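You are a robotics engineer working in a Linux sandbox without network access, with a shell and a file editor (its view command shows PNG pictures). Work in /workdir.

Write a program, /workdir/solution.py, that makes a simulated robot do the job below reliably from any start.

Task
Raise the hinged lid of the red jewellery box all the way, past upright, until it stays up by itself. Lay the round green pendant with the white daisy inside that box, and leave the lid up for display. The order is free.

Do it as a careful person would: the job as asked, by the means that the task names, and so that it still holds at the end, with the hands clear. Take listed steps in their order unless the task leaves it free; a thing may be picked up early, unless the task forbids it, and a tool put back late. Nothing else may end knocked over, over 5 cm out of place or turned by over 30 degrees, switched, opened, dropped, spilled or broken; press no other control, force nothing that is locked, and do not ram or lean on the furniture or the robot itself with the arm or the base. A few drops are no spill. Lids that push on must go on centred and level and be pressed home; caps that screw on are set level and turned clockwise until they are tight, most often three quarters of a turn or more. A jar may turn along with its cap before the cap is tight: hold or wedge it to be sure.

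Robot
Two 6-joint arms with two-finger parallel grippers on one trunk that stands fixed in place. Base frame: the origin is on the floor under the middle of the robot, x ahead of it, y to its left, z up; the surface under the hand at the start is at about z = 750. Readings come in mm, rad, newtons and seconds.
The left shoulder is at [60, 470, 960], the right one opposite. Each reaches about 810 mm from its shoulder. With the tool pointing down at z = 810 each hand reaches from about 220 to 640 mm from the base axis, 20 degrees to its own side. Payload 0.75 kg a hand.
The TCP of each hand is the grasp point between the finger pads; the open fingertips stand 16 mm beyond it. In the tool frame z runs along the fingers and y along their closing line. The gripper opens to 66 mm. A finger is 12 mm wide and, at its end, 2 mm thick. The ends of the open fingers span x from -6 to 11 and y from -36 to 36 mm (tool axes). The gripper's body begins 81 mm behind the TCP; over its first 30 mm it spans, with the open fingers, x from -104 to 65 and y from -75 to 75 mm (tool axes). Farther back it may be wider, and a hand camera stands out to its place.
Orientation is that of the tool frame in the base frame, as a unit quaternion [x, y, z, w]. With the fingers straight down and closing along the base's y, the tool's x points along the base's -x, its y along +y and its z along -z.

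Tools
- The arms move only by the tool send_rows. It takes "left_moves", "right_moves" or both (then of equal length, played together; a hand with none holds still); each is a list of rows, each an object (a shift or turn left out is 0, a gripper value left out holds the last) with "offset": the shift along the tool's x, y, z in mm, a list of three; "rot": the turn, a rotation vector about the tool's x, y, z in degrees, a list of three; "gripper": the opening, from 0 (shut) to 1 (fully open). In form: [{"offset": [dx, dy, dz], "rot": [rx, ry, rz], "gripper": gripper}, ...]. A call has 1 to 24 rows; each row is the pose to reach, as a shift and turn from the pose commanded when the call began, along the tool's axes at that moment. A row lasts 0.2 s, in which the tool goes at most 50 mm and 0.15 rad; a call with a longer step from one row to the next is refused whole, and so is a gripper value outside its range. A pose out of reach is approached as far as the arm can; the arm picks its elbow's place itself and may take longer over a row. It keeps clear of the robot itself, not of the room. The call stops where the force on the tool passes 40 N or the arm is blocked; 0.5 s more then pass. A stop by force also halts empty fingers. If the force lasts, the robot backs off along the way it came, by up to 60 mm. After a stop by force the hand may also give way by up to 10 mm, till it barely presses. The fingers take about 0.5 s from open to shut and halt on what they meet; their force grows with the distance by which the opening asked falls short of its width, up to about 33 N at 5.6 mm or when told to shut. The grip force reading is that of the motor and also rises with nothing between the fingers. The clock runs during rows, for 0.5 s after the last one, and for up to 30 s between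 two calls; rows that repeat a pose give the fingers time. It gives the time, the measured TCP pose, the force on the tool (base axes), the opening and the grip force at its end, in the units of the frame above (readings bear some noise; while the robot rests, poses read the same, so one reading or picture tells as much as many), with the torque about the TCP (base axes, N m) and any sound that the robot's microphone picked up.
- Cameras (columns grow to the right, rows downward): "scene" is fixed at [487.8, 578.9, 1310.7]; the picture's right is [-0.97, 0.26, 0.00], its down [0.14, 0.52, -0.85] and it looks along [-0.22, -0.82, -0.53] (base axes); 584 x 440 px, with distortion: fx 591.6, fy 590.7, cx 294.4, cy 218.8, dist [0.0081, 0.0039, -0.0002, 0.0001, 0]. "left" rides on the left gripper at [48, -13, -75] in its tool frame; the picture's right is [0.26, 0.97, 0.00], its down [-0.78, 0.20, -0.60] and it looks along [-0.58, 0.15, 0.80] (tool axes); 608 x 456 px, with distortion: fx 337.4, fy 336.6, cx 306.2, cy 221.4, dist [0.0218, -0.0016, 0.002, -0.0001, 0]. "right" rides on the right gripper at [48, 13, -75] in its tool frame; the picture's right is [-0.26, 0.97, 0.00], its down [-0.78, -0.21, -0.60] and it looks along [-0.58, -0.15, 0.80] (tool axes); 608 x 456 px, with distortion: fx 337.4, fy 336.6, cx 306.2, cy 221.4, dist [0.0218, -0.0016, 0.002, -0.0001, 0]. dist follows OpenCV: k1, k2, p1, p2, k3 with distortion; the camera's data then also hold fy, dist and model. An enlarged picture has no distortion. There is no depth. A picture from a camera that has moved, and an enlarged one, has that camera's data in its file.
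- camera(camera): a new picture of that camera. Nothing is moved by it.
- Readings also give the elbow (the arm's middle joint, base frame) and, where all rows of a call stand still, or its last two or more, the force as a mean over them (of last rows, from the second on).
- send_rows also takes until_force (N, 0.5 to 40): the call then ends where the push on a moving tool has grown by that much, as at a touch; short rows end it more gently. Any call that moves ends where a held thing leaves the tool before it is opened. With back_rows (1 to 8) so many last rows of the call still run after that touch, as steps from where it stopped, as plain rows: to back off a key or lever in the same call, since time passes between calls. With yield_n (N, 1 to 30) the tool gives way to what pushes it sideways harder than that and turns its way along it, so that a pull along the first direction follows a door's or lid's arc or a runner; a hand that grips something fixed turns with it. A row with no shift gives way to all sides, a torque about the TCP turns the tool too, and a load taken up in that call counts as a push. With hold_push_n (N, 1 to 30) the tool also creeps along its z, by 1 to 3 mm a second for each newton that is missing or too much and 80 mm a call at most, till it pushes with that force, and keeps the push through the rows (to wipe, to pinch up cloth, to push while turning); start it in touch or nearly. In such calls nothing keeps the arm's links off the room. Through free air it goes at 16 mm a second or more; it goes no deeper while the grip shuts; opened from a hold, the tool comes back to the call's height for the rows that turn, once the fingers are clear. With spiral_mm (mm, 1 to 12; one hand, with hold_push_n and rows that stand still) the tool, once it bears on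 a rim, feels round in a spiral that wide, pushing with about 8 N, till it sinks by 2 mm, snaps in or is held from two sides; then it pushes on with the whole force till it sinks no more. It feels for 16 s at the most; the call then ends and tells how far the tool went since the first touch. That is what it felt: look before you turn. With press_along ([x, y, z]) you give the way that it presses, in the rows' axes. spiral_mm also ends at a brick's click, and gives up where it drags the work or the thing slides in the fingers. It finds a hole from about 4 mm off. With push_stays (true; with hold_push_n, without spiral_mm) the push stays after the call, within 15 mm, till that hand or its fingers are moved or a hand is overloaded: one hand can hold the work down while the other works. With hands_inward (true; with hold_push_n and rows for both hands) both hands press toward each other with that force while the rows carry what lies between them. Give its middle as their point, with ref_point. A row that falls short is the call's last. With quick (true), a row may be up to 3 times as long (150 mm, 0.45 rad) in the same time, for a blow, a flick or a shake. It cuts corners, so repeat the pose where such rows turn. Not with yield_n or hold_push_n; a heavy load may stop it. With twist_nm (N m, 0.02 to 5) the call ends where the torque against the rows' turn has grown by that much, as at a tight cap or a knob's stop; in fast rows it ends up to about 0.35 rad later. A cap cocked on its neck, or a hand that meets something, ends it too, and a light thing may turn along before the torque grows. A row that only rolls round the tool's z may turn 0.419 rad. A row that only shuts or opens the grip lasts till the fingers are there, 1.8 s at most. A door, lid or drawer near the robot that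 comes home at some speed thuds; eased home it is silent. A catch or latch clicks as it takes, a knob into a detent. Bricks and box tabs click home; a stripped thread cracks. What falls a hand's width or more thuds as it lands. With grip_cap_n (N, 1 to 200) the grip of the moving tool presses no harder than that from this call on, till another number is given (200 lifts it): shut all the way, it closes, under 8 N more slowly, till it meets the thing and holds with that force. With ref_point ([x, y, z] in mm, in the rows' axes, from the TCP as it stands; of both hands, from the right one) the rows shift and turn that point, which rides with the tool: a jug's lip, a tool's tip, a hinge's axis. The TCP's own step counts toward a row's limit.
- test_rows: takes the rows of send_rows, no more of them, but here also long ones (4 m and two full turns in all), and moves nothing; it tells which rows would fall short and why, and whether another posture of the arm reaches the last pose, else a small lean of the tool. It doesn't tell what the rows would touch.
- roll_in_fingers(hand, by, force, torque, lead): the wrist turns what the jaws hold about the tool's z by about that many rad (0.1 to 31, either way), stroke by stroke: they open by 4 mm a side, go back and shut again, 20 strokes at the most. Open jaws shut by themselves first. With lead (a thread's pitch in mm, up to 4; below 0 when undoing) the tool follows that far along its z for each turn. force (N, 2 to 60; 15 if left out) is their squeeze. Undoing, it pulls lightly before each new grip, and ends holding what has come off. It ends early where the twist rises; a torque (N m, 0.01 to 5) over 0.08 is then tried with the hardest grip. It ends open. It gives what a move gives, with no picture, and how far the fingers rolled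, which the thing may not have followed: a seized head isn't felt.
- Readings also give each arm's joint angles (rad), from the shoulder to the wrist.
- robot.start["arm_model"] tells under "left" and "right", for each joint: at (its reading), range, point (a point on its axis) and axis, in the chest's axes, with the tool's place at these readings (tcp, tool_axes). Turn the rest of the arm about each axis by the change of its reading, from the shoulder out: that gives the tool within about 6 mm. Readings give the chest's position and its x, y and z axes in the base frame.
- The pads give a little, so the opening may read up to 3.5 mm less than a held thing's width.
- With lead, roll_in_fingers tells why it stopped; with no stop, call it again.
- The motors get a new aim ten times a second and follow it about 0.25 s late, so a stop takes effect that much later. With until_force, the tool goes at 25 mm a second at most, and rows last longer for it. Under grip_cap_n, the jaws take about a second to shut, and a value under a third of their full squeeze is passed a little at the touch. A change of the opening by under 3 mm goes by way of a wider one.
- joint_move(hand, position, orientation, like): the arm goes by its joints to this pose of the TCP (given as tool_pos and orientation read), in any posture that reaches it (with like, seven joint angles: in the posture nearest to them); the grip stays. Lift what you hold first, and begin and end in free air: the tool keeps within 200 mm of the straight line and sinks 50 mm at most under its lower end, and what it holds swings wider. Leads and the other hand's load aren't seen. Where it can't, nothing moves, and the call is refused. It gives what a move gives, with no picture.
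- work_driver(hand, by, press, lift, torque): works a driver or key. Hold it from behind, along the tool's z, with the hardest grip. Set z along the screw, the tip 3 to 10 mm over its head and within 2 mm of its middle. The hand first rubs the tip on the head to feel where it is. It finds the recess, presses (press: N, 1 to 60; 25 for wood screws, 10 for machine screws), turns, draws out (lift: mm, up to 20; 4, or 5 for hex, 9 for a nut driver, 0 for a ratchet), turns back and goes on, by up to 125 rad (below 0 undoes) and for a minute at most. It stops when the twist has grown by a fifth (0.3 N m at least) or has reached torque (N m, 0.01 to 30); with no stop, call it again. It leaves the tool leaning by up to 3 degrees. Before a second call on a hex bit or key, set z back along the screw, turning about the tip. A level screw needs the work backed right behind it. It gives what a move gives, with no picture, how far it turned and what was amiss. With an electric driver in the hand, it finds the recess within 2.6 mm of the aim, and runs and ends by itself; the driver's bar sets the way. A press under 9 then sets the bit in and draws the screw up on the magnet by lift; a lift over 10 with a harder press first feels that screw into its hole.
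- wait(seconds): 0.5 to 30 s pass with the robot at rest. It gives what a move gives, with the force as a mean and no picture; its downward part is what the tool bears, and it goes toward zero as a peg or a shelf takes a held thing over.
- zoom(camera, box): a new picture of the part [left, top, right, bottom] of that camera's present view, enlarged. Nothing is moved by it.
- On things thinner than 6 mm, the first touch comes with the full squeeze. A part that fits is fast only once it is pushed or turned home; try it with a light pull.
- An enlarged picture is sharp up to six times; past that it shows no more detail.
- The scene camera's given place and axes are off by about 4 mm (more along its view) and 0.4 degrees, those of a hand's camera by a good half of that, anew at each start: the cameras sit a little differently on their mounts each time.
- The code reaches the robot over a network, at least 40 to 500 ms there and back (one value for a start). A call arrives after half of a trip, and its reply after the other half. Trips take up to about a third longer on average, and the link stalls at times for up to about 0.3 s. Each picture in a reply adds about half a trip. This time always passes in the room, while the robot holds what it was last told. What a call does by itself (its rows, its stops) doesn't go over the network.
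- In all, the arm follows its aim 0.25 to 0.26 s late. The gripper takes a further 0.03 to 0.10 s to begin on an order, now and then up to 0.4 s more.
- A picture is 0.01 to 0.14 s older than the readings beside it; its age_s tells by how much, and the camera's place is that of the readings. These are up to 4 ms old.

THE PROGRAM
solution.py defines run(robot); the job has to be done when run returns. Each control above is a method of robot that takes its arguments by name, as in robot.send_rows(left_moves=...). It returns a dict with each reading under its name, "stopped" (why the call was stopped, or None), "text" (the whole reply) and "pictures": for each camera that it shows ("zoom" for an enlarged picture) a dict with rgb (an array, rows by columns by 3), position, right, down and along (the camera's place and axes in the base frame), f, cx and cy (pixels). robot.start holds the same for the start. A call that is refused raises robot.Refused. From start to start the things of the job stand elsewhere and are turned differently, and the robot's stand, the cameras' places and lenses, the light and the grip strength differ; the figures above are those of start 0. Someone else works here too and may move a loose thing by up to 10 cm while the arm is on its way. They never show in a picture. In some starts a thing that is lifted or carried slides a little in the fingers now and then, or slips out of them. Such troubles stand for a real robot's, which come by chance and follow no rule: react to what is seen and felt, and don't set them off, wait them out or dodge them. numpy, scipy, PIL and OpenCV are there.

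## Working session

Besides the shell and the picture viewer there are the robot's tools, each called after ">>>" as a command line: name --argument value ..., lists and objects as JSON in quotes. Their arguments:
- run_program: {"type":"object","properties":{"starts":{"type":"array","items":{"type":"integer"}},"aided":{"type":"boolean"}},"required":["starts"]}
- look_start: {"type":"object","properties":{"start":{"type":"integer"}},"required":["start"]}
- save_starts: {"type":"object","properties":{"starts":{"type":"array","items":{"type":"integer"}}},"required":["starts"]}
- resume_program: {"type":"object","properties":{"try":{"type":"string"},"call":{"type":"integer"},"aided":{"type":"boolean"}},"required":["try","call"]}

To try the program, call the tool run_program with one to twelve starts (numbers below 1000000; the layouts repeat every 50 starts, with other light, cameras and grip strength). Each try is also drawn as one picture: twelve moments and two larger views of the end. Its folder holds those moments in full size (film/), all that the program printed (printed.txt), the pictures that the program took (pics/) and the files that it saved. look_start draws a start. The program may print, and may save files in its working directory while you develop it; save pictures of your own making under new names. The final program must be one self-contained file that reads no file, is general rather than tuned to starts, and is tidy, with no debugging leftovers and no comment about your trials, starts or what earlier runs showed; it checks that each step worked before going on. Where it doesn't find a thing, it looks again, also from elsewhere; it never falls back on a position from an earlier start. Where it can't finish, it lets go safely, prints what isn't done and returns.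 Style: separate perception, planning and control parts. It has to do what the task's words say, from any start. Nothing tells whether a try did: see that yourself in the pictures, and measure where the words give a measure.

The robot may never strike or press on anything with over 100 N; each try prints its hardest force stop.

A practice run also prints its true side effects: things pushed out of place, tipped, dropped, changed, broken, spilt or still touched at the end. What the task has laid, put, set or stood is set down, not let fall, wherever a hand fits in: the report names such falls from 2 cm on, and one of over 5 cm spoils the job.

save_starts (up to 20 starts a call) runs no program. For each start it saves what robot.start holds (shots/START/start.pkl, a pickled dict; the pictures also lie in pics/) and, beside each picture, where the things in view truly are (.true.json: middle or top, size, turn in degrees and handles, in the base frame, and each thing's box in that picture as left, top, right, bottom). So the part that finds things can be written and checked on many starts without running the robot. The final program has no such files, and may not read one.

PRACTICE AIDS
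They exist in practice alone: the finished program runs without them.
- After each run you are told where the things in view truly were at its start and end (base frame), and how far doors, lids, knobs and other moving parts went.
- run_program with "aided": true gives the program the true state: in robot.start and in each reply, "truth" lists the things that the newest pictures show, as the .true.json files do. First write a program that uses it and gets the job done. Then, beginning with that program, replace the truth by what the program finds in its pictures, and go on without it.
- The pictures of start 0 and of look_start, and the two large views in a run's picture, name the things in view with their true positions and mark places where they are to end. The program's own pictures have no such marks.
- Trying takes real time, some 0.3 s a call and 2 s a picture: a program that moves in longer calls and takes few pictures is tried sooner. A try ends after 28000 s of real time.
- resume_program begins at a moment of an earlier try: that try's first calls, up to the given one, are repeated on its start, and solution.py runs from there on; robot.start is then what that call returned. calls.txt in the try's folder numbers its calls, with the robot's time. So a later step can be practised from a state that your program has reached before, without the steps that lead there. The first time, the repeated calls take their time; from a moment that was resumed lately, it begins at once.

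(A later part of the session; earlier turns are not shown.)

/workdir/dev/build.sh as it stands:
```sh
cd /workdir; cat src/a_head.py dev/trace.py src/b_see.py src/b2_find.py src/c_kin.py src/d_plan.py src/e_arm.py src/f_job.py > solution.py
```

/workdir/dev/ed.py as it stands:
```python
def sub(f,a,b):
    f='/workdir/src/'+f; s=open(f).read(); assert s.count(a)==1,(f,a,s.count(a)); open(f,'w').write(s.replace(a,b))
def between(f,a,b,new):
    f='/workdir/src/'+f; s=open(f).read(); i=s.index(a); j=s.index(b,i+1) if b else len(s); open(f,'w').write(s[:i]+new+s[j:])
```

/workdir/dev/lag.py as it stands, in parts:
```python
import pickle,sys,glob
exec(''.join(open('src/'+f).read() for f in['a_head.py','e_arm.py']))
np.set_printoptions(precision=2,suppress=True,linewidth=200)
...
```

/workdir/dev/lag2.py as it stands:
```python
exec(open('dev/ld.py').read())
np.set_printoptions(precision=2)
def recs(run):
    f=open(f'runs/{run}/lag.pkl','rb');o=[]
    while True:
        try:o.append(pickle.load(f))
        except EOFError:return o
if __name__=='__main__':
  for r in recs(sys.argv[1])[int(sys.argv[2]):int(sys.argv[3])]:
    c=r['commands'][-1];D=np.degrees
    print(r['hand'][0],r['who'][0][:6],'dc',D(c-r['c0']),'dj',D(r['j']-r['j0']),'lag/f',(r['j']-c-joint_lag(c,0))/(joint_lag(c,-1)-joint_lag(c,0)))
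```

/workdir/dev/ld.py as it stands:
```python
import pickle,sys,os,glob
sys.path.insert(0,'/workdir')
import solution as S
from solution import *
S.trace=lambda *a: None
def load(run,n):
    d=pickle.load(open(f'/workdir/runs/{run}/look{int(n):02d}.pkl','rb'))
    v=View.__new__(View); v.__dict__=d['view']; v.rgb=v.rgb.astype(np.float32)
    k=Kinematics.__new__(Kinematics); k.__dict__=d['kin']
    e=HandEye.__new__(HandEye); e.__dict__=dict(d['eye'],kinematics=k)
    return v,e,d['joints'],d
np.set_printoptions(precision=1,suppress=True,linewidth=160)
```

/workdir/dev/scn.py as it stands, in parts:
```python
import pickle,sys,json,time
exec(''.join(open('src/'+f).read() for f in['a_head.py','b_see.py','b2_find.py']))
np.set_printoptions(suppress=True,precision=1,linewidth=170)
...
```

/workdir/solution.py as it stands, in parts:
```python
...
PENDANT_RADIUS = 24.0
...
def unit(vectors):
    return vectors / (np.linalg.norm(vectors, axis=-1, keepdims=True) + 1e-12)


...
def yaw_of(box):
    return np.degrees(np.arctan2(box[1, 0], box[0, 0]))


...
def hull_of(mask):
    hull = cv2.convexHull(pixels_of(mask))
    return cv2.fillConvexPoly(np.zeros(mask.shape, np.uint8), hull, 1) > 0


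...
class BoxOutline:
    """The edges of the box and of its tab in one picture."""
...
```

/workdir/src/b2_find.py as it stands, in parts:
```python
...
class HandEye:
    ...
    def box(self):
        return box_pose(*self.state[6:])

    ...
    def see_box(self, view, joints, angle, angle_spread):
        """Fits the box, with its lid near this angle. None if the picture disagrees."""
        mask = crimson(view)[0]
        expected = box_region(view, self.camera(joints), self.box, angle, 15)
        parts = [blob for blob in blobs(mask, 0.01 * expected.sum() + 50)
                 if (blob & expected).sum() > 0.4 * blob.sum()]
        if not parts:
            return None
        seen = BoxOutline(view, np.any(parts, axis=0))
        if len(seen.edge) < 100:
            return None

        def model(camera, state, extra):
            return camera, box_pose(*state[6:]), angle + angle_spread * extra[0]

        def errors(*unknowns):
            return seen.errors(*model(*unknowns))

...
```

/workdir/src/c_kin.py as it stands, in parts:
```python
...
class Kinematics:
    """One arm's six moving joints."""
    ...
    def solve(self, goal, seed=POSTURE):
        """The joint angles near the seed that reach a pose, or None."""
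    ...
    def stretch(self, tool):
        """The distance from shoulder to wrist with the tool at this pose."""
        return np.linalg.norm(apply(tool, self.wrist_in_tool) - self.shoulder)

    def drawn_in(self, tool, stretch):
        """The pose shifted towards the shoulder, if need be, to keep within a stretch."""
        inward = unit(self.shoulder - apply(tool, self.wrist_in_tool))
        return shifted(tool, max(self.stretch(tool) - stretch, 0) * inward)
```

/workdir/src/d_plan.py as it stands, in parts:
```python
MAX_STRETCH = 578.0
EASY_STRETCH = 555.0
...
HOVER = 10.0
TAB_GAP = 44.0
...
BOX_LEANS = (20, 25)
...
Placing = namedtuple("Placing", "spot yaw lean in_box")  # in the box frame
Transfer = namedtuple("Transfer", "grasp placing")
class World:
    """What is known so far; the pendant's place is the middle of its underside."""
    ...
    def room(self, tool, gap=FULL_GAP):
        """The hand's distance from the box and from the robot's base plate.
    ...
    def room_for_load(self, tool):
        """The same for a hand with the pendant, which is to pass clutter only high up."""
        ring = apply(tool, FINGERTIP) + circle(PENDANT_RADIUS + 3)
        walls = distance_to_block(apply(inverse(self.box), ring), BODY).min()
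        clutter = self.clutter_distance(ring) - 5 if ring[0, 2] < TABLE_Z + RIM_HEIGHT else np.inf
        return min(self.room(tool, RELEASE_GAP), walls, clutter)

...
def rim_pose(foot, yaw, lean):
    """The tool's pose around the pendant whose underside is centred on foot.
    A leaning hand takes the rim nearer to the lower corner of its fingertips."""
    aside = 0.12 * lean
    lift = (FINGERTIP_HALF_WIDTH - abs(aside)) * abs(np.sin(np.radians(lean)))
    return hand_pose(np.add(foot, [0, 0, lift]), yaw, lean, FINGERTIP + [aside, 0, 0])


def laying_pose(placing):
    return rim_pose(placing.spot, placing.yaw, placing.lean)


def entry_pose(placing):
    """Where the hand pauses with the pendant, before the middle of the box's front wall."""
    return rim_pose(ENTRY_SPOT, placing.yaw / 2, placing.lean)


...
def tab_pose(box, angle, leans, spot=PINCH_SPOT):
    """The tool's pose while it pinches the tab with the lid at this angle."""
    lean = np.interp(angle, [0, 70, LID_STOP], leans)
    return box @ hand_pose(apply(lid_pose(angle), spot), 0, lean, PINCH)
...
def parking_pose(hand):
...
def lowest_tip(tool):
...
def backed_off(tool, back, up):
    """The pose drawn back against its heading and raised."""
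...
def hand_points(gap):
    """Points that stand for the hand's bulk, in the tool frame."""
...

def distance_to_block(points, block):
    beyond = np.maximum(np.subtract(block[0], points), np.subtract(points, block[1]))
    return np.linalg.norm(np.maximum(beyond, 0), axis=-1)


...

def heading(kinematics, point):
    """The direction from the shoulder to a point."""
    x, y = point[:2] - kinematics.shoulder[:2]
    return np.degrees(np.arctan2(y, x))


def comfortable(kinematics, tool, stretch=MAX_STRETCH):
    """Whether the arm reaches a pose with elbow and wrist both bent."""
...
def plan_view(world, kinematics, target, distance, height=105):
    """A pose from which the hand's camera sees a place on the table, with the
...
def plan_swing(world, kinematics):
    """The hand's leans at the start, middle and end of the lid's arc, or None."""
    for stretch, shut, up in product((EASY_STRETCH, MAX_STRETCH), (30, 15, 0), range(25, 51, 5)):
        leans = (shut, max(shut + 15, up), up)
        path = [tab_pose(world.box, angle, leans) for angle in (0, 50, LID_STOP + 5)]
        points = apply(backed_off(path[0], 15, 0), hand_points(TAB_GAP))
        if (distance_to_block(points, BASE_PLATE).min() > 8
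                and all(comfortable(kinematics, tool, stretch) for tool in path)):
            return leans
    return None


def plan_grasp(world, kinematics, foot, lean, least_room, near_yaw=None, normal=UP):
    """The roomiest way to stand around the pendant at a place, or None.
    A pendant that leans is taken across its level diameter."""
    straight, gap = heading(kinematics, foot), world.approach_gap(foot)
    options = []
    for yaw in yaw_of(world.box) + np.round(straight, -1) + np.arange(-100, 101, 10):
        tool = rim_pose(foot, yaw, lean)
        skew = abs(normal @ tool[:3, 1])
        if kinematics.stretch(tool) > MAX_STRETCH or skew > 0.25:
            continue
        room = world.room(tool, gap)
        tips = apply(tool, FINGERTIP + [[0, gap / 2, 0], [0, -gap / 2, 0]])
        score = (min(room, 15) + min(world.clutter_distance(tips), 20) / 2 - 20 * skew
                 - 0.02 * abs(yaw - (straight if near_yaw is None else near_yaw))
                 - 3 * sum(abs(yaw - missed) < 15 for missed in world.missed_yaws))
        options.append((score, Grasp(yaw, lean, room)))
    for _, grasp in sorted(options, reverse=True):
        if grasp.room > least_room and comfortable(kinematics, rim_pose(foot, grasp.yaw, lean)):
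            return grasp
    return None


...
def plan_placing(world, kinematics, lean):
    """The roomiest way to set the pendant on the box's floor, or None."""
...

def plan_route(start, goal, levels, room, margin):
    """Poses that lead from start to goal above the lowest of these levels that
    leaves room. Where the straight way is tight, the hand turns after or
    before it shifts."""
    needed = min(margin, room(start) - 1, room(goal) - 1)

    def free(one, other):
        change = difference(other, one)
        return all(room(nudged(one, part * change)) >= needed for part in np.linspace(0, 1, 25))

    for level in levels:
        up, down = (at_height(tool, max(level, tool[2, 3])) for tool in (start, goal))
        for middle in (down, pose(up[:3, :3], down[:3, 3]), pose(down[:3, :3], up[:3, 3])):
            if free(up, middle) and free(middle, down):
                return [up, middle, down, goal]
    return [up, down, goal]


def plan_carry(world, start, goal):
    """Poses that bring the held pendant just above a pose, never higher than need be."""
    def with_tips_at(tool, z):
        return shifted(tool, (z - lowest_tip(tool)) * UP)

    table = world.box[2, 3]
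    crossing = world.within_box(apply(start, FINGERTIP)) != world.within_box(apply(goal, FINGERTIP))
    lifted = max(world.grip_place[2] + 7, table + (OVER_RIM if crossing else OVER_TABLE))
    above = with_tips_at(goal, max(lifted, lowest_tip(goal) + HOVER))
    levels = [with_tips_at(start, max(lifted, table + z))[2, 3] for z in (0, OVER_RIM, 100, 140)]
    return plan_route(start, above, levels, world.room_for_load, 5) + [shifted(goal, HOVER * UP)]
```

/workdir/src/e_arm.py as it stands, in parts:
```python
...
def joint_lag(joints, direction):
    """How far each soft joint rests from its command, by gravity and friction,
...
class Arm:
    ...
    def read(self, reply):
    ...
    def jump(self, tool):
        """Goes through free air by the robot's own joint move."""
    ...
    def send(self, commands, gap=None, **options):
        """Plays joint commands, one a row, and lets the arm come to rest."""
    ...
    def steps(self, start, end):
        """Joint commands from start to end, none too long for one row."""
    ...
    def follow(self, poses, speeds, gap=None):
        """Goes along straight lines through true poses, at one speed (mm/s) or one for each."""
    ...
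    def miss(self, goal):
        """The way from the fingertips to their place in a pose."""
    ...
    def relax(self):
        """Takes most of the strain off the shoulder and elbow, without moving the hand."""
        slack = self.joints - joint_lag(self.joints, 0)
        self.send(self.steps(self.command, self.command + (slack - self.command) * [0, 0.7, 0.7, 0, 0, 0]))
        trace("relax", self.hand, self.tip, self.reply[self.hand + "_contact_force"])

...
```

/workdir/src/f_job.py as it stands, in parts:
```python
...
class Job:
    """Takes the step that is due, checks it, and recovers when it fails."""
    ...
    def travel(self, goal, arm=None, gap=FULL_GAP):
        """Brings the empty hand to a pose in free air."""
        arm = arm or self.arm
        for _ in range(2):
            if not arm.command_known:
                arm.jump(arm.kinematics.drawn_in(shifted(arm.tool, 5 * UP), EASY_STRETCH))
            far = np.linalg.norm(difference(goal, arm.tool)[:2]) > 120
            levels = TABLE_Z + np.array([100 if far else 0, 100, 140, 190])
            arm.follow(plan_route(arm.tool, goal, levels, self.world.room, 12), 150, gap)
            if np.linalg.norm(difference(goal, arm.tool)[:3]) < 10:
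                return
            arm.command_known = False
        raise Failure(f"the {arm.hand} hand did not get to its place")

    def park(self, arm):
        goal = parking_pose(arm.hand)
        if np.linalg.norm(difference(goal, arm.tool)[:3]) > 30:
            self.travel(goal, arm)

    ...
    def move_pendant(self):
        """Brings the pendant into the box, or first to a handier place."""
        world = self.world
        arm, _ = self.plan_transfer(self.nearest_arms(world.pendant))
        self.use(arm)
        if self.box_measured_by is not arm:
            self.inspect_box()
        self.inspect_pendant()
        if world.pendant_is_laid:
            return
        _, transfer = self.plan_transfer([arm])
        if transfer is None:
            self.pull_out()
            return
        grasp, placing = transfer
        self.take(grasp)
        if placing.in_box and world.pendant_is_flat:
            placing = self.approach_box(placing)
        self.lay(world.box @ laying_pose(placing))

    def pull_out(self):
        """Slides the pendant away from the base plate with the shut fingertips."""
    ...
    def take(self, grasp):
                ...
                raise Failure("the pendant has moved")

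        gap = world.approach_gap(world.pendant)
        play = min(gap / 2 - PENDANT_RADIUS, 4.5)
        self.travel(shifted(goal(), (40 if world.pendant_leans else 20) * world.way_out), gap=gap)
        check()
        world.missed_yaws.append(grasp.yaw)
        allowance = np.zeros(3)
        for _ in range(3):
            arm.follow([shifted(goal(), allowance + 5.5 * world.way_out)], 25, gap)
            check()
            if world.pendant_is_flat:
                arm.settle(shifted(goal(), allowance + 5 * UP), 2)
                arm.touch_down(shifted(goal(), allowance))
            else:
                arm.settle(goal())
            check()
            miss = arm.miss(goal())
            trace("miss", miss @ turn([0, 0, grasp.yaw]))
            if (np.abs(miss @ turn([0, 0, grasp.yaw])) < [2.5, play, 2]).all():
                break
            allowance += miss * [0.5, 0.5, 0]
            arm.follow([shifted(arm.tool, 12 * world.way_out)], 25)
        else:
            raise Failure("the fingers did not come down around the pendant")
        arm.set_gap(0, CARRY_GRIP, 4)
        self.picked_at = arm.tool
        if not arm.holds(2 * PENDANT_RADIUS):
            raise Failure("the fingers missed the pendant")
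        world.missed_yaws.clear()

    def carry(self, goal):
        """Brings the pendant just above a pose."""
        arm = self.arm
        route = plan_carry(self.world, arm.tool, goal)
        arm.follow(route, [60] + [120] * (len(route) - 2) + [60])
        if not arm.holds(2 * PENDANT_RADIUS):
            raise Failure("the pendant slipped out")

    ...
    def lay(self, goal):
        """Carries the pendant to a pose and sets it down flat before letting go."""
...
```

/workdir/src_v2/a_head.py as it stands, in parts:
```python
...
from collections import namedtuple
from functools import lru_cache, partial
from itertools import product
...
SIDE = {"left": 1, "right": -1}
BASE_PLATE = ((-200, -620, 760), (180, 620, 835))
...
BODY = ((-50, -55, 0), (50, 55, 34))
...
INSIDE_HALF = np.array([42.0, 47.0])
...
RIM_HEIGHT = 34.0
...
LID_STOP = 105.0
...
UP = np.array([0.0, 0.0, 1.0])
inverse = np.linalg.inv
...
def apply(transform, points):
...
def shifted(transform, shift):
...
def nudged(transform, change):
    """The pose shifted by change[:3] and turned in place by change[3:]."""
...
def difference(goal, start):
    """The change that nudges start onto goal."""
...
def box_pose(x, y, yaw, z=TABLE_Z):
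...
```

>>> run_program --starts '[15,82,23]'

```text
start 15: the program ran to its end; ended at 119 s after 61 calls; force stops 0; side effects: none; picture: runs/021_start15/film.png
truly, at the start (base frame, mm): red jewellery box lid middle [389.0, 120.0, 788.0], turned to -0.0 degrees (shut 0.0, open 105.0); daisy pendant middle [216.0, -24.0, 751.0], turned 159.0 degrees; red jewellery box inside top [390.0, 120.0, 755.0], turned -90.0 degrees; flat paint brush middle [405.0, 335.0, 754.0], turned -98.0 degrees; half-painted pendant middle [450.0, -1.0, 751.0], turned -90.0 degrees; red jewellery box middle [390.0, 120.0, 767.0], turned -90.0 degrees; resin brush middle [438.0, 335.0, 753.0], turned -94.0 degrees; green paint jar middle [518.0, -70.0, 768.0], turned -98.0 degrees; fine paint brush middle [486.0, -120.0, 753.0], turned 117.0 degrees; green paint jar lid middle [502.0, -97.0, 755.0], turned -90.0 degrees; mixing dish middle [540.0, 300.0, 763.0], turned -60.0 degrees; blue paint jar lid middle [525.0, -275.0, 785.0], turned -80.0 degrees; yellow pendant middle [480.0, 560.0, 805.0], turned -90.0 degrees; banding wheel middle [480.0, 560.0, 798.0], turned to -0.0 degrees (shut 0.0, open 360.0)
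truly, at the end (base frame, mm): red jewellery box lid middle [468.0, 117.0, 833.0], turned to 105.0 degrees (shut 0.0, open 105.0); daisy pendant middle [414.0, 103.0, 756.0], turned -69.0 degrees; red jewellery box inside top [400.0, 117.0, 755.0], turned -90.0 degrees; flat paint brush middle [405.0, 335.0, 754.0], turned -98.0 degrees; wooden liner brush middle [415.0, -345.0, 753.0], turned 103.0 degrees; sponge middle [430.0, -500.0, 766.0]; resin brush middle [438.0, 335.0, 753.0], turned -94.0 degrees; cotton bud middle [485.0, -360.0, 752.0], turned 70.0 degrees; cotton bud middle [508.0, -385.0, 752.0], turned 81.0 degrees; blue paint jar lid middle [525.0, -275.0, 785.0], turned -80.0 degrees; necklace middle [522.0, -462.0, 752.0], turned -90.0 degrees; blue paint jar middle [525.0, -275.0, 768.0], turned -80.0 degrees; mixing dish middle [540.0, 300.0, 763.0], turned -60.0 degrees; red jewellery box middle [400.0, 117.0, 767.0], turned -90.0 degrees; water glass middle [600.0, -365.0, 787.0], turned -90.0 degrees; fine paint brush middle [486.0, -120.0, 753.0], turned 117.0 degrees
truly, parts that move: red jewellery box lid turns from 0 (shut) to 105 (open) degrees: -0 at the start, -0 to 105 on the way, 105 at the end; banding wheel turns from 0 (shut) to 360 (open) degrees: -0 at the start, -0 to -0 on the way, -0 at the end
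Done: the lid is up and the pendant lies in the box, face up.

start 82: the program ran to its end; ended at 156 s after 86 calls; force stops 0; side effects: none; picture: runs/021_start82/film.png
truly, at the start (base frame, mm): red jewellery box lid middle [389.0, 20.0, 788.0], turned to -0.0 degrees (shut 0.0, open 105.0); daisy pendant middle [213.0, -195.0, 751.0], turned 138.0 degrees; red jewellery box inside top [390.0, 20.0, 755.0], turned -90.0 degrees; flat paint brush middle [405.0, 235.0, 754.0], turned -98.0 degrees; red jewellery box middle [390.0, 20.0, 767.0], turned -90.0 degrees; resin brush middle [438.0, 235.0, 753.0], turned -94.0 degrees; fine paint brush middle [486.0, -220.0, 753.0], turned 117.0 degrees; green paint jar middle [518.0, -170.0, 768.0], turned -98.0 degrees; half-painted pendant middle [450.0, -101.0, 751.0], turned -90.0 degrees; green paint jar lid middle [502.0, -197.0, 755.0], turned -90.0 degrees; blue paint jar lid middle [525.0, -375.0, 785.0], turned -80.0 degrees; mixing dish middle [540.0, 200.0, 763.0], turned -60.0 degrees; blue paint jar middle [525.0, -375.0, 768.0], turned -80.0 degrees; red and white earring middle [597.0, -274.0, 751.0], turned 122.0 degrees; wooden liner brush middle [415.0, -445.0, 753.0], turned 103.0 degrees; cotton bud middle [485.0, -460.0, 752.0], turned 70.0 degrees
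truly, at the end (base frame, mm): red jewellery box lid middle [459.0, 19.0, 833.0], turned to 105.0 degrees (shut 0.0, open 105.0); daisy pendant middle [402.0, 35.0, 756.0], turned 90.0 degrees; red jewellery box inside top [391.0, 19.0, 755.0], turned -90.0 degrees; wooden liner brush middle [415.0, -445.0, 753.0], turned 103.0 degrees; flat paint brush middle [405.0, 235.0, 754.0], turned -98.0 degrees; blue paint jar lid middle [525.0, -375.0, 785.0], turned -80.0 degrees; cotton bud middle [485.0, -460.0, 752.0], turned 70.0 degrees; resin brush middle [438.0, 235.0, 753.0], turned -94.0 degrees; blue paint jar middle [525.0, -375.0, 768.0], turned -80.0 degrees; sponge middle [430.0, -600.0, 766.0]; cotton bud middle [508.0, -485.0, 752.0], turned 81.0 degrees; fine paint brush middle [486.0, -220.0, 753.0], turned 117.0 degrees; necklace middle [522.0, -562.0, 752.0], turned -90.0 degrees; green paint jar lid middle [502.0, -197.0, 755.0], turned -90.0 degrees; water glass middle [600.0, -465.0, 787.0], turned -90.0 degrees; green paint jar middle [518.0, -170.0, 768.0], turned -98.0 degrees
truly, parts that move: red jewellery box lid turns from 0 (shut) to 105 (open) degrees: -0 at the start, -0 to 105 on the way, 105 at the end; banding wheel turns from 0 (shut) to 360 (open) degrees: -0 at the start, -0 to -0 on the way, -0 at the end
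Done: the lid is up and the pendant lies in the box, face up.

start 23: the program ran to its end; ended at 157 s after 80 calls; force stops 0; side effects: daisy pendant was let fall 3 cm into its place; picture: runs/021_start23/film.png
truly, at the start (base frame, mm): red jewellery box lid middle [389.0, 70.0, 788.0], turned to -0.0 degrees (shut 0.0, open 105.0); daisy pendant middle [221.0, -42.0, 751.0], turned 60.0 degrees; red jewellery box inside top [390.0, 70.0, 755.0], turned -90.0 degrees; half-painted pendant middle [450.0, -51.0, 751.0], turned -90.0 degrees; red jewellery box middle [390.0, 70.0, 767.0], turned -90.0 degrees; green paint jar middle [518.0, -120.0, 768.0], turned -98.0 degrees; green paint jar lid middle [502.0, -147.0, 755.0], turned -90.0 degrees; fine paint brush middle [486.0, -170.0, 753.0], turned 117.0 degrees; flat paint brush middle [405.0, 285.0, 754.0], turned -98.0 degrees; resin brush middle [438.0, 285.0, 753.0], turned -94.0 degrees; mixing dish middle [540.0, 250.0, 763.0], turned -60.0 degrees; red and white earring middle [597.0, -224.0, 751.0], turned 122.0 degrees; white paint jar lid middle [672.0, 5.0, 785.0], turned -98.0 degrees; yellow pendant middle [480.0, 510.0, 805.0], turned -90.0 degrees; yellow paint jar lid middle [655.0, 78.0, 785.0], turned -68.0 degrees; banding wheel middle [480.0, 510.0, 798.0], turned to -0.0 degrees (shut 0.0, open 360.0)
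truly, at the end (base frame, mm): red jewellery box lid middle [462.0, 69.0, 833.0], turned to 104.4 degrees (shut 0.0, open 105.0); daisy pendant middle [403.0, 77.0, 756.0], turned -55.0 degrees; red jewellery box inside top [394.0, 70.0, 755.0], turned -90.0 degrees; wooden liner brush middle [415.0, -395.0, 753.0], turned 103.0 degrees; flat paint brush middle [405.0, 285.0, 754.0], turned -98.0 degrees; resin brush middle [438.0, 285.0, 753.0], turned -94.0 degrees; sponge middle [430.0, -550.0, 766.0]; cotton bud middle [485.0, -410.0, 752.0], turned 70.0 degrees; blue paint jar lid middle [525.0, -325.0, 785.0], turned -80.0 degrees; cotton bud middle [508.0, -435.0, 752.0], turned 81.0 degrees; blue paint jar middle [525.0, -325.0, 768.0], turned -80.0 degrees; necklace middle [522.0, -512.0, 752.0], turned -90.0 degrees; mixing dish middle [540.0, 250.0, 763.0], turned -60.0 degrees; water glass middle [600.0, -415.0, 787.0], turned -90.0 degrees; fine paint brush middle [486.0, -170.0, 753.0], turned 117.0 degrees; green paint jar lid middle [502.0, -147.0, 755.0], turned -90.0 degrees
truly, parts that move: red jewellery box lid turns from 0 (shut) to 105 (open) degrees: -0 at the start, -0 to 105 on the way, 104.4 at the end; banding wheel turns from 0 (shut) to 360 (open) degrees: -0 at the start, -0 to -0 on the way, -0 at the end
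Setback: the right hand cannot reach [293.  70. 809.]
Setback: stopped in row 8 (right hand): the held thing left the tool; the commanded pose is now the measured one
Done: the lid is up and the pendant lies in the box, face up.
```

```bash
cd /workdir && for s in 15 82 23; do echo == $s; grep -E "^(FAIL|STOP|plan|pendant)" runs/021_start$s/trace.txt | awk '/^pendant/{printf "%s %s] ",$4,$5;next}{print substr($0,1,60)}'; done; grep -B4 -A3 "cannot reach" runs/021_start23/trace.txt | cut -c1-120; python3 - <<'E'
__name__='x'
import os;os.chdir('/workdir')
exec(open('dev/lag2.py').read())
for r in recs('021_start23'):
    if r['who'][0]=='set_gap' or r['who'][1]=='carry': print(r['who'],r['j'])
E
```

```text
== 15
[217.0 -27.3] [216.4 -28.0] plan pushed -20.40
plan left -169.48 20 5.24 [8.0 -8.0 5.0] -40 20 True
[206.2 -21.4] plan left -169.71 20 6.98 [8.0 -8.0 5.0] -40 20 True
[206.4 -22.4] [207.1 -22.8] [207.3 -22.8] [412.7 103.5] == 82
[212.9 -200.4] [214.5 -200.2] plan pushed -24.49
plan right 0.54 -20 6.30 [-110.0 -210.0 0.0] 0.00 -20 False
[200.6 -199.2] plan right 0.54 -20 7.23 [-110.0 -210.0 0.0] 0.00 -20 False
[199.2 -196.1] [199.3 -195.9] [199.2 -195.7] plan right 90.54 20 19.63 [8.0 8.0 5.0] 40 20 True
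[284.4 -195.2] plan right 90.54 20 23.58 [8.0 8.0 5.0] 40 20 True
[284.7 -194.7] [284.5 -195.2] [284.8 -195.4] [401.6 29.7] == 23
[221.7 -44.4] [222.1 -43.7] plan pushed -26.09
plan right 169.38 20 13.35 [8.0 4.0 5.0] 40 20 True
[213.4 -44.4] plan right 169.38 20 14.01 [8.0 4.0 5.0] 40 20 True
[212.9 -43.6] [212.8 -43.7] [213.0 -43.7] FAIL the right hand cannot reach [293.  70. 809.]
plan right 169.38 20 13.29 [8.0 4.0 5.0] 40 20 True
[216.3 -41.0] plan right 169.38 20 16.94 [8.0 4.0 5.0] 40 20 True
[216.0 -39.8] [216.0 -39.5] [216.1 -39.7] STOP [401.2 71.6 775.0] 23.10 [8.6 13.6 -3.5] [1.5 -3.6 -23.
FAIL stopped in row 8 (right hand): the held thing left the 
[400.6 74.1] disc [213.0 -43.7 753.5] [-178.8 -114.2 3.2] [0.0 0.0 100.0] 0.99
pendant 1.00 0.30 [213.0 -43.7 753.2] [0.6 -0.1 0.4 -1.2 -0.4 -2.3 393.2 68.3 -0.7 750.2] [0.0 -0.0 -0.0 -0.0 -0.1 0.0]
miss [1.2 1.4 -0.0]
gap right [212.7 -41.0 752.5] 47.10 18.30 [3.2 5.3 1.3]
FAIL the right hand cannot reach [293.  70. 809.]
follow right [214.1 -40.1 761.9] [-1.3 -0.8 0.5 -0.4 0.4 -0.4] 47.10 [-0.7 0.3 5.6] 467.86
follow right [214.8 -41.1 752.5] [-2.0 0.1 -0.6 -0.2 0.4 -0.2] 47.10 [-2.3 -5.5 5.3] 467.86
probe right [214.7 -40.7 752.6] [-1.9 -0.3 -0.1 -0.2 0.3 -0.1] [-4.8 -9.7 7.7]
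('set_gap', 'raise_lid') [ 1.2   0.6   1.71 -0.81  0.77  1.71]
('set_gap', 'raise_lid') [ 0.91  0.68  1.15 -0.45  1.06  1.02]
('set_gap', 'first_push') [ 0.96  0.66  1.53  0.44  1.   -1.8 ]
('set_gap', 'take') [ 1.07  0.7   1.57  0.42  1.   -2.07]
('follow', 'carry') [ 1.07  0.68  1.57  0.41  1.01 -2.07]
('set_gap', 'lay') [ 1.07  0.7   1.57  0.43  0.99 -2.08]
('set_gap', 'take') [ 1.07  0.72  1.54  0.41  1.02 -2.07]
('follow', 'carry') [ 1.24  0.86  1.08 -0.3   1.    1.11]
```

```bash
cd /workdir && python3 - <<'E'
exec(open('dev/ed.py').read())
between('d_plan.py','def plan_route','    for level in levels','''def plan_route(kinematics, start, goal, levels, room, margin):
    """Poses that lead from start to goal above the lowest of these levels that
    leaves room. Where the straight way is tight or out of reach, the hand
    turns after or before it shifts."""
    needed = min(margin, room(start) - 1, room(goal) - 1)
    reach = max(MAX_STRETCH + 15, kinematics.stretch(start) + 1)

    def free(one, other):
        change = difference(other, one)
        way = (nudged(one, part * change) for part in np.linspace(0, 1, 25))
        return all(kinematics.stretch(tool) < reach and room(tool) >= needed for tool in way)

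''')
sub('d_plan.py','def plan_carry(world, start, goal):','def plan_carry(world, kinematics, start, goal):')
sub('d_plan.py','''    return plan_route(start, above, levels, world.room_for_load, 5) + [shifted(goal, HOVER * UP)]''','''    route = plan_route(kinematics, start, above, levels, world.room_for_load, 5)
    return route + [shifted(goal, HOVER * UP)]''')
sub('f_job.py','''            arm.follow(plan_route(arm.tool, goal, levels, self.world.room, 12), 150, gap)''','''            route = plan_route(arm.kinematics, arm.tool, goal, levels, self.world.room, 12)
            arm.follow(route, 150, gap)''')
sub('f_job.py','plan_carry(self.world, arm.tool, goal)','plan_carry(self.world, arm.kinematics, arm.tool, goal)')
sub('f_job.py','''        world.missed_yaws.clear()
''','')
sub('f_job.py','''        self.lay(world.box @ laying_pose(placing))
''','''        self.lay(world.box @ laying_pose(placing))
        world.missed_yaws.clear()
''')
E
sh dev/build.sh; cat > dev/routes.py <<'E'
exec(open('dev/ld.py').read())
st=pickle.load(open(f'shots/0/start.pkl','rb'));K={h:Kinematics(st,h) for h in SIDE}
from multiprocessing import Pool
def f(seed):
    r=np.random.default_rng(seed)
    b=(r.choice([395,445,495]),r.choice([-30,20,70,120]));p=np.array([r.uniform(200,b[0]+20),b[1]+r.uniform(-340,60),750])
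    w=World();w.box=box_pose(*b,0);w.lid_angle=105;w.pendant=p
    if distance_to_block(apply(inverse(w.box),w.pendant),BODY)<24: return None
    out=[]
    for leg in range(3):
        order=sorted(K,key=lambda h:np.linalg.norm(K[h].shoulder-w.pendant))
        for g,h in product((plan_delivery,partial(plan_relay,takers=list(K.values()))),order):
            t=g(w,K[h])
            if t: break
        else: out.append('noplan');break
        k=K[h];cur=[parking_pose(h),k.solve(parking_pose(h))]
        def go(name,route,load=False):
            low=99;sing=9;top=0
            for goal in route:
                ch=difference(goal,cur[0]);n=int(max(np.linalg.norm(ch[:3])/25,np.linalg.norm(ch[3:])/6.5))+1
                for s in np.linspace(0,1,n+1)[1:]:
                    T=nudged(cur[0],s*ch);j=k.solve(T,cur[1])
                    if j is None: out.append(name+':unreach');cur[:]=route[-1],k.solve(route[-1]);return
                    cur[1]=j;sing=min(sing,np.cos(j[3]),j[4]+.3);low=min(low,w.room_for_load(T) if load else w.room(T));top=max(top,lowest_tip(T)-750)
                cur[0]=goal
            if sing<.3:out.append(name+':sing%.2f'%sing)
            if low<1:out.append(name+':room%.0f'%low)
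            if load and top>46:out.append(name+':top%.0f'%top)
        def travel(name,goal):
            far=np.linalg.norm(difference(goal,cur[0])[:2])>120
            go(name,plan_route(k,cur[0],goal,750+np.array([100 if far else 0,100,140,190]),w.room,12))
        travel('vb',plan_view(w,k,w.box[:3,3],100));travel('vp',plan_view(w,k,w.pendant,60))
        G=rim_pose(w.pendant,t.grasp.yaw,t.grasp.lean);travel('pre',shifted(G,20*UP));go('dn',[G])
        if t.placing.in_box: go('c1',plan_carry(w,k,cur[0],w.box@entry_pose(t.placing)),1)
        L=w.box@laying_pose(t.placing);go('c2',plan_carry(w,k,cur[0],L),1);go('out',[L,backed_off(L,8,45)]) if not t.placing.in_box else cur.__setitem__(0,backed_off(L,8,45))
        if t.placing.in_box: travel('vc',plan_view(w,k,w.box[:3,3],60))
        travel('park',parking_pose(h))
        if t.placing.in_box: break
        w.pendant=apply(w.box,t.placing.spot)
    else: out.append('endless')
    return f'{seed} {b[0]},{b[1]} {p[:2].astype(int)} {out}' if out else ''
with Pool() as P: R=[x for x in P.map(f,range(int(sys.argv[1]))) if x is not None]
print(len(R),sum(map(bool,R)));print('\n'.join(filter(None,R))[:2500])
E
time OMP_NUM_THREADS=1 python3 dev/routes.py 400
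```

```text
346 346
0 495,70 [ 284 -253] ['c2:room0']
1 445,70 [ 451 -212] ['c2:room0']
2 495,20 [294   5] ['c2:room0']
3 495,-30 [274 -49] ['c2:room0']
4 495,120 [361 170] ['c2:room0']
5 495,120 [454 -13] ['c2:room0']
6 445,70 [ 290 -122] ['c2:room0']
8 495,20 [ 510 -192] ['c2:room0']
9 445,120 [276  21] ['c2:room0']
10 495,120 [265 111] ['c2:room0']
11 395,-30 [ 307 -129] ['c2:room0']
12 445,20 [ 450 -244] ['c2:room0']
14 395,120 [277  61] ['c2:room0']
15 495,70 [ 456 -132] ['c2:room0']
16 445,70 [ 314 -232] ['c2:room0']
17 495,120 [250   3] ['c2:room0']
18 495,20 [ 425 -207] ['c2:room0']
19 445,20 [ 445 -210] ['c2:room0']
20 495,20 [ 345 -271] ['c2:room0']
22 495,20 [ 262 -284] ['c2:room0']
23 395,70 [ 337 -218] ['c2:room0']
24 445,20 [307 -90] ['c2:room0']
25 445,-30 [ 200 -283] ['c2:room0']
26 495,20 [ 273 -292] ['c2:room0']
27 395,70 [ 267 -221] ['c2:room0']
29 495,-30 [ 359 -162] ['c2:room0']
30 395,-30 [ 292 -333] ['c2:room0']
31 445,120 [217  49] ['c2:room0']
32 495,-30 [ 380 -219] ['c2:room0']
33 495,20 [379  43] ['c2:room0']
34 395,-30 [ 387 -272] ['c2:room0']
35 395,20 [298  54] ['c2:room0']
36 445,-30 [305 -12] ['c2:room0']
37 395,70 [ 342 -242] ['c2:room0']
38 395,20 [253 -31] ['c2:room0']
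39 495,70 [ 369 -215] ['c2:room0']
41 445,120 [ 403 -169] ['c2:room0']
42 395,120 [294 123] ['c2:room0']
43 445,70 [ 211 -261] ['c2:room0']
44 495,-30 [ 281 -207] ['c2:room0']
45 495,70 [366  35] ['c2:room0']
46 445,120 [ 220 -110] ['c2:room0']
47 395,70 [362 -83] ['c2:room0']
48 395,20 [ 328 -114] ['c2:room0']
49 395,20 [ 327 -163] ['c2:room0']
50 495,120 [462   0] ['c2:room0']
51 445,120 [ 281 -118] ['c2:room0']
52 495,70 [380 -62] ['c2:room0']
53 495,-30 [ 426 -237] ['c2:room0']
54 395,-30 [ 311 -338] ['c2:room0']
55 495,120 [ 474 -132] ['c2:room0']
56 445,70 [204 122] ['c2:room0']
57 395,70 [300  66] ['c2:room0']
58 445,20 [ 433 -222] ['c2:room0']
59 495,70 [ 460 -223] ['c2:room0']
60 395,20 [ 205 -298] ['c2:room0']
63 445,70 [ 462 -191] ['c2:room0']
64 445,120 [ 338 -193] ['c2:room0']
65 395,-30 [ 311 -220] ['c2:room0']
66 495,120 [ 418 -190] ['c2:room0']
67 495,20 [ 239 -114] ['c2:room0']
69 395,70 [313  75] ['c2:room0']
70 445,20 [ 391 -191] ['c2:room0']
71 495,20 [366 -15] ['c2:room0']
72 495,120 [ 202 -127] ['c2:room0']
73 495,20 [ 295 -212] ['c2:room0']
74 395,120 [311  50] ['c2:room0']
75 445,-30 [ 240 -104] ['c2:room0']
77 395,120 [ 318 -122] ['c2:room0']
78 495,20 [ 488 -112] ['c2:room0']
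79 395,120 [215 149] ['c2:room0']
80 495,70 [ 205 -255] ['c2:room0']
81 395,
real	1m21.768s
user	2m38.153s
sys	0m0.080s
```

```bash
cd /workdir && sed -i 's/w.room_for_load(T) if load else w.room(T)/w.room_for_load(T) if load and goal is not route[-1] else w.room(T,52 if load else 62)/; s/\[:2500\]/[:1800]/' dev/routes.py && time OMP_NUM_THREADS=1 python3 dev/routes.py 400
```

```text
346 5
148 395,70 [318  25] ['c1:room0']
226 495,70 [420 110] ['c1:room0']
260 495,120 [418  60] ['c1:room0']
340 395,120 [320  90] ['c1:room0']
384 395,20 [406 -64] ['c1:room0']
real	1m23.880s
user	2m41.210s
sys	0m0.101s
```

```bash
cd /workdir && python3 - <<'E'
exec(open('dev/ed.py').read())
between('d_plan.py','def distance_to_block','def heading','''def signed_distance(beyond):
    """A distance, below zero inside, from how far points lie beyond a shape's square faces."""
    return np.linalg.norm(np.maximum(beyond, 0), axis=-1) + np.minimum(beyond.max(-1), 0)


def distance_to_block(points, block):
    return signed_distance(np.maximum(np.subtract(block[0], points), np.subtract(points, block[1])))


def distance_to_walls(points):
    """How far points in the box frame lie from the box's four walls."""
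    across = np.maximum((INSIDE_HALF - np.abs(points[:, :2])).min(1),
                        (np.abs(points[:, :2]) - BODY[1][:2]).max(1))
    return signed_distance(np.column_stack([across, points[:, 2] - RIM_HEIGHT]))


''')
E
sh dev/build.sh; cat > dev/cov2.py <<'E'
exec(open('dev/ld.py').read())
st=pickle.load(open(f'shots/0/start.pkl','rb'));K={h:Kinematics(st,h) for h in SIDE}
for x in (290,340,390,490,540,590):
  o=[]
  for y in (-80,-30,20,70,120,170):
    w=World();w.box=box_pose(x,y,0)
    h=min(K,key=lambda h:np.linalg.norm(K[h].shoulder-w.box[:3,3]));sw=plan_swing(w,K[h])
    w.lid_angle=104;w.box=box_pose(x+12,y,0)
    o.append(f'{y}:{sw} '+''.join(h[0]+str(l) for h in K for l in BOX_LEANS if plan_placing(w,K[h],l)))
  print(x,' | '.join(o))
E
python3 dev/cov2.py
```

```text
290 -80:(0, 25, 25) l20l25r20r25 | -30:(0, 25, 25) l20l25r20r25 | 20:(0, 25, 25) l20l25r20r25 | 70:(0, 25, 25) l20l25r20r25 | 120:(0, 25, 25) l20l25r20r25 | 170:(0, 25, 25) l20l25
340 -80:(15, 30, 25) l20l25r20r25 | -30:(15, 30, 25) l20l25r20r25 | 20:(15, 30, 25) l20l25r20r25 | 70:(15, 30, 25) l20l25r20r25 | 120:(15, 30, 25) l20l25 | 170:(15, 30, 25) l20l25
390 -80:(30, 45, 25) l25r20r25 | -30:(30, 45, 30) l20l25r20r25 | 20:(30, 45, 35) l20l25r20r25 | 70:(30, 45, 25) l20l25r20r25 | 120:(30, 45, 25) l20l25 | 170:(30, 45, 25) l20l25
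490 -80:(30, 45, 45) r20r25 | -30:(30, 50, 50) r20r25 | 20:None l20l25 | 70:(30, 45, 45) l20l25 | 120:(30, 45, 35) l20l25 | 170:(30, 45, 25) l20l25
540 -80:(30, 50, 50) r20r25 | -30:None  | 20:None  | 70:(30, 50, 50) l20l25 | 120:(30, 50, 50) l20l25 | 170:(30, 45, 35) l20l25
590 -80:None  | -30:None  | 20:None  | 70:None  | 120:None l25 | 170:(30, 50, 50) l20l25
```

```bash
cd /workdir && python3 - <<'E'
exec(open('dev/ld.py').read())
np.set_printoptions(precision=2)
st=pickle.load(open(f'shots/0/start.pkl','rb'));k=Kinematics(st,'left')
for b in ((490,20),(540,20)):
  B=box_pose(*b,0)
  for up in (50,55,60,70):
    print(b,up,*['%.0f %s'%(k.stretch(T),None if k.solve(T) is None else k.solve(T)[3:5]) for T in (tab_pose(B,a,(30,up,up)) for a in (0,50,110))],sep=' | ')
E
```

```text
(490, 20) | 50 | 524 [-0.6   0.87] | 528 [-0.85  0.92] | 581 [-0.83  0.94]
(490, 20) | 55 | 524 [-0.6   0.87] | 522 [-0.95  0.91] | 573 [-0.98  0.89]
(490, 20) | 60 | 524 [-0.6   0.87] | 517 [-1.06  0.9 ] | 565 [-1.14  0.86]
(490, 20) | 70 | 524 [-0.6   0.87] | 508 [-1.25  0.92] | 555 [-1.45  0.88]
(540, 20) | 50 | 551 [-0.54  0.92] | 555 [-0.79  0.93] | 614 None
(540, 20) | 55 | 551 [-0.54  0.92] | 548 [-0.89  0.9 ] | 605 None
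(540, 20) | 60 | 551 [-0.54  0.92] | 543 [-1.    0.88] | 597 None
(540, 20) | 70 | 551 [-0.54  0.92] | 533 [-1.22  0.88] | 585 [-1.33  0.84]
```

```bash
cd /workdir && python3 - <<'E'
exec(open('dev/ed.py').read())
between('d_plan.py','    for stretch, shut, up in product','def plan_grasp','''    limits = ((EASY_STRETCH, 50), (MAX_STRETCH, 65))
    for (stretch, most_lean), shut in product(limits, (30, 15, 0)):
        for up in range(25, most_lean + 1, 5):
            leans = (shut, max(shut + 15, up), up)
            path = [tab_pose(world.box, angle, leans) for angle in (0, 50, LID_STOP + 5)]
            points = apply(backed_off(path[0], 15, 0), hand_points(TAB_GAP))
            if (distance_to_block(points, BASE_PLATE).min() > 8
                    and all(comfortable(kinematics, tool, stretch) for tool in path)):
                return leans
    return None


''')
between('f_job.py','''        for _ in range(2):
            if not arm.command_known''','''            far =''','''        for _ in range(3):
            if not arm.command_known:
                with suppress(self.robot.Refused):
                    arm.jump(arm.kinematics.drawn_in(shifted(arm.tool, 5 * UP), EASY_STRETCH))
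''')
sub('f_job.py','''            if np.linalg.norm(difference(goal, arm.tool)[:3]) < 10:''','''            if arm.command_known and np.linalg.norm(arm.miss(goal)) < 10:''')
sub('f_job.py','''np.linalg.norm(difference(goal, arm.tool)[:3]) > 30''','''np.linalg.norm(arm.miss(goal)) > 30''')
sub('f_job.py','''np.linalg.norm(difference(goal, arm.tool)[:2]) > 120''','''np.linalg.norm(arm.miss(goal)[:2]) > 120''')
sub('a_head.py','from functools','from contextlib import suppress\nfrom functools')
E
cat > dev/final.py <<'E'
import re,sys
s=''.join(open(f'/workdir/src/{f}.py').read() for f in 'a_head b_see b2_find c_kin d_plan e_arm f_job'.split())
L=[l for l in s.split('\n') if '#DEV' not in l and not re.match(r'\s*(trace|keep)\(',l)]
s='\n'.join(L)
s=re.sub(r'\n{4,}','\n\n\n',s); s=re.sub(r'\n{3,}(?=    )','\n\n',s)
open(sys.argv[1],'w').write(s.rstrip('\n')+'\n')
for i,l in enumerate(s.split('\n')):
    if len(l)>100: print(i+1,len(l),l.strip())
import ast,collections
t=ast.parse(s);c=collections.Counter(re.findall(r'[A-Za-z_]\w*',s))
names={n.name for n in ast.walk(t) if isinstance(n,(ast.FunctionDef,ast.ClassDef,ast.alias))}|{n.id for n in ast.walk(t) if isinstance(n,ast.Name) and isinstance(n.ctx,ast.Store)}|{n.attr for n in ast.walk(t) if isinstance(n,ast.Attribute) and isinstance(n.ctx,ast.Store)}
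print('once:',[n for n in names if c[n]<2],len(s.split('\n')))
E
python3 dev/final.py dev/final_solution.py
```

```text
474 102 off_heart = self.view.f * np.linalg.norm(self.heart - unit(apply(inverse(camera), x[:3])))
631 108 lid_shows = share(hull_of(np.any(parts, axis=0)), lid_region(view, camera, box, lid) & ~view.hidden)
931 102 for farther, higher, swing in product(range(0, 400, 25), (0, 60), (0, -25, 25, -50, 50, -75, 75)):
979 102 grasps = [plan_grasp(world, kinematics, world.grip_place, lean, -2.5, normal=world.pendant_normal)
981 102 return sorted(filter(None, grasps), key=lambda grasp: 0.1 * abs(grasp.lean) - min(grasp.room, 10))
997 103 if all(comfortable(kinematics, world.box @ way(placing)) for way in (entry_pose, laying_pose)):
1042 101 return Transfer(grasp, Placing(spot, release.yaw - yaw_of(world.box), grasp.lean, False))
1244 107 self.send(self.steps(self.command, self.command + (slack - self.command) * [0, 0.7, 0.7, 0, 0, 0]))
1400 101 world.clutter = clutter[np.linalg.norm(clutter - world.pendant, axis=1) > PENDANT_RADIUS + 5]
once: ['run', 'numpy'] 1661
```

```bash
cd /workdir && python3 - <<'E'
exec(open('dev/ed.py').read())
sub('b2_find.py','''            off_heart = self.view.f * np.linalg.norm(self.heart - unit(apply(inverse(camera), x[:3])))
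''','''            ray = unit(apply(inverse(camera), x[:3]))
            off_heart = self.view.f * np.linalg.norm(self.heart - ray)
''')
sub('b2_find.py','''        seen = BoxOutline(view, np.any(parts, axis=0))
''','''        patch = np.any(parts, axis=0)
        seen = BoxOutline(view, patch)
''')
sub('b2_find.py','hull_of(np.any(parts, axis=0))','hull_of(patch)')
sub('d_plan.py','''    for farther, higher, swing in product(range(0, 400, 25), (0, 60), (0, -25, 25, -50, 50, -75, 75)):''','''    swings = (0, -25, 25, -50, 50, -75, 75)
    for farther, higher, swing in product(range(0, 400, 25), (0, 60), swings):''')
sub('d_plan.py','''    grasps = [plan_grasp(world, kinematics, world.grip_place, lean, -2.5, normal=world.pendant_normal)
              for lean in leans]
    return sorted(filter(None, grasps), key=lambda grasp: 0.1 * abs(grasp.lean) - min(grasp.room, 10))''','''    foot, normal = world.grip_place, world.pendant_normal
    grasps = [plan_grasp(world, kinematics, foot, lean, -2.5, normal=normal) for lean in leans]
    return sorted(filter(None, grasps),
                  key=lambda grasp: 0.1 * abs(grasp.lean) - min(grasp.room, 10))''')
sub('d_plan.py','''        if all(comfortable(kinematics, world.box @ way(placing)) for way in (entry_pose, laying_pose)):''','''        if all(comfortable(kinematics, world.box @ tool)
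               for tool in (entry_pose(placing), laying_pose(placing))):''')
sub('d_plan.py','''            return Transfer(grasp, Placing(spot, release.yaw - yaw_of(world.box), grasp.lean, False))''','''            yaw = release.yaw - yaw_of(world.box)
            return Transfer(grasp, Placing(spot, yaw, grasp.lean, False))''')
sub('e_arm.py','''        slack = self.joints - joint_lag(self.joints, 0)
        self.send(self.steps(self.command, self.command + (slack - self.command) * [0, 0.7, 0.7, 0, 0, 0]))''','''        strain = self.command + joint_lag(self.joints, 0) - self.joints
        self.send(self.steps(self.command, self.command - strain * [0, 0.7, 0.7, 0, 0, 0]))''')
sub('f_job.py','''        world.clutter = clutter[np.linalg.norm(clutter - world.pendant, axis=1) > PENDANT_RADIUS + 5]''','''        apart = np.linalg.norm(clutter - world.pendant, axis=1) > PENDANT_RADIUS + 5
        world.clutter = clutter[apart]''')
E
python3 dev/final.py dev/final_solution.py; python3 dev/mkdrop.py 4:-9 7:9 9:-11 30:-8; cat >> solution.py <<'E'

_pt=Job.plan_transfer
def pt(self,arms):
    if self.world.pendant[0]<226: return arms[0],None
    return _pt(self,arms)
Job.plan_transfer=pt
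E
```

```text
once: ['run', 'numpy'] 1668
```

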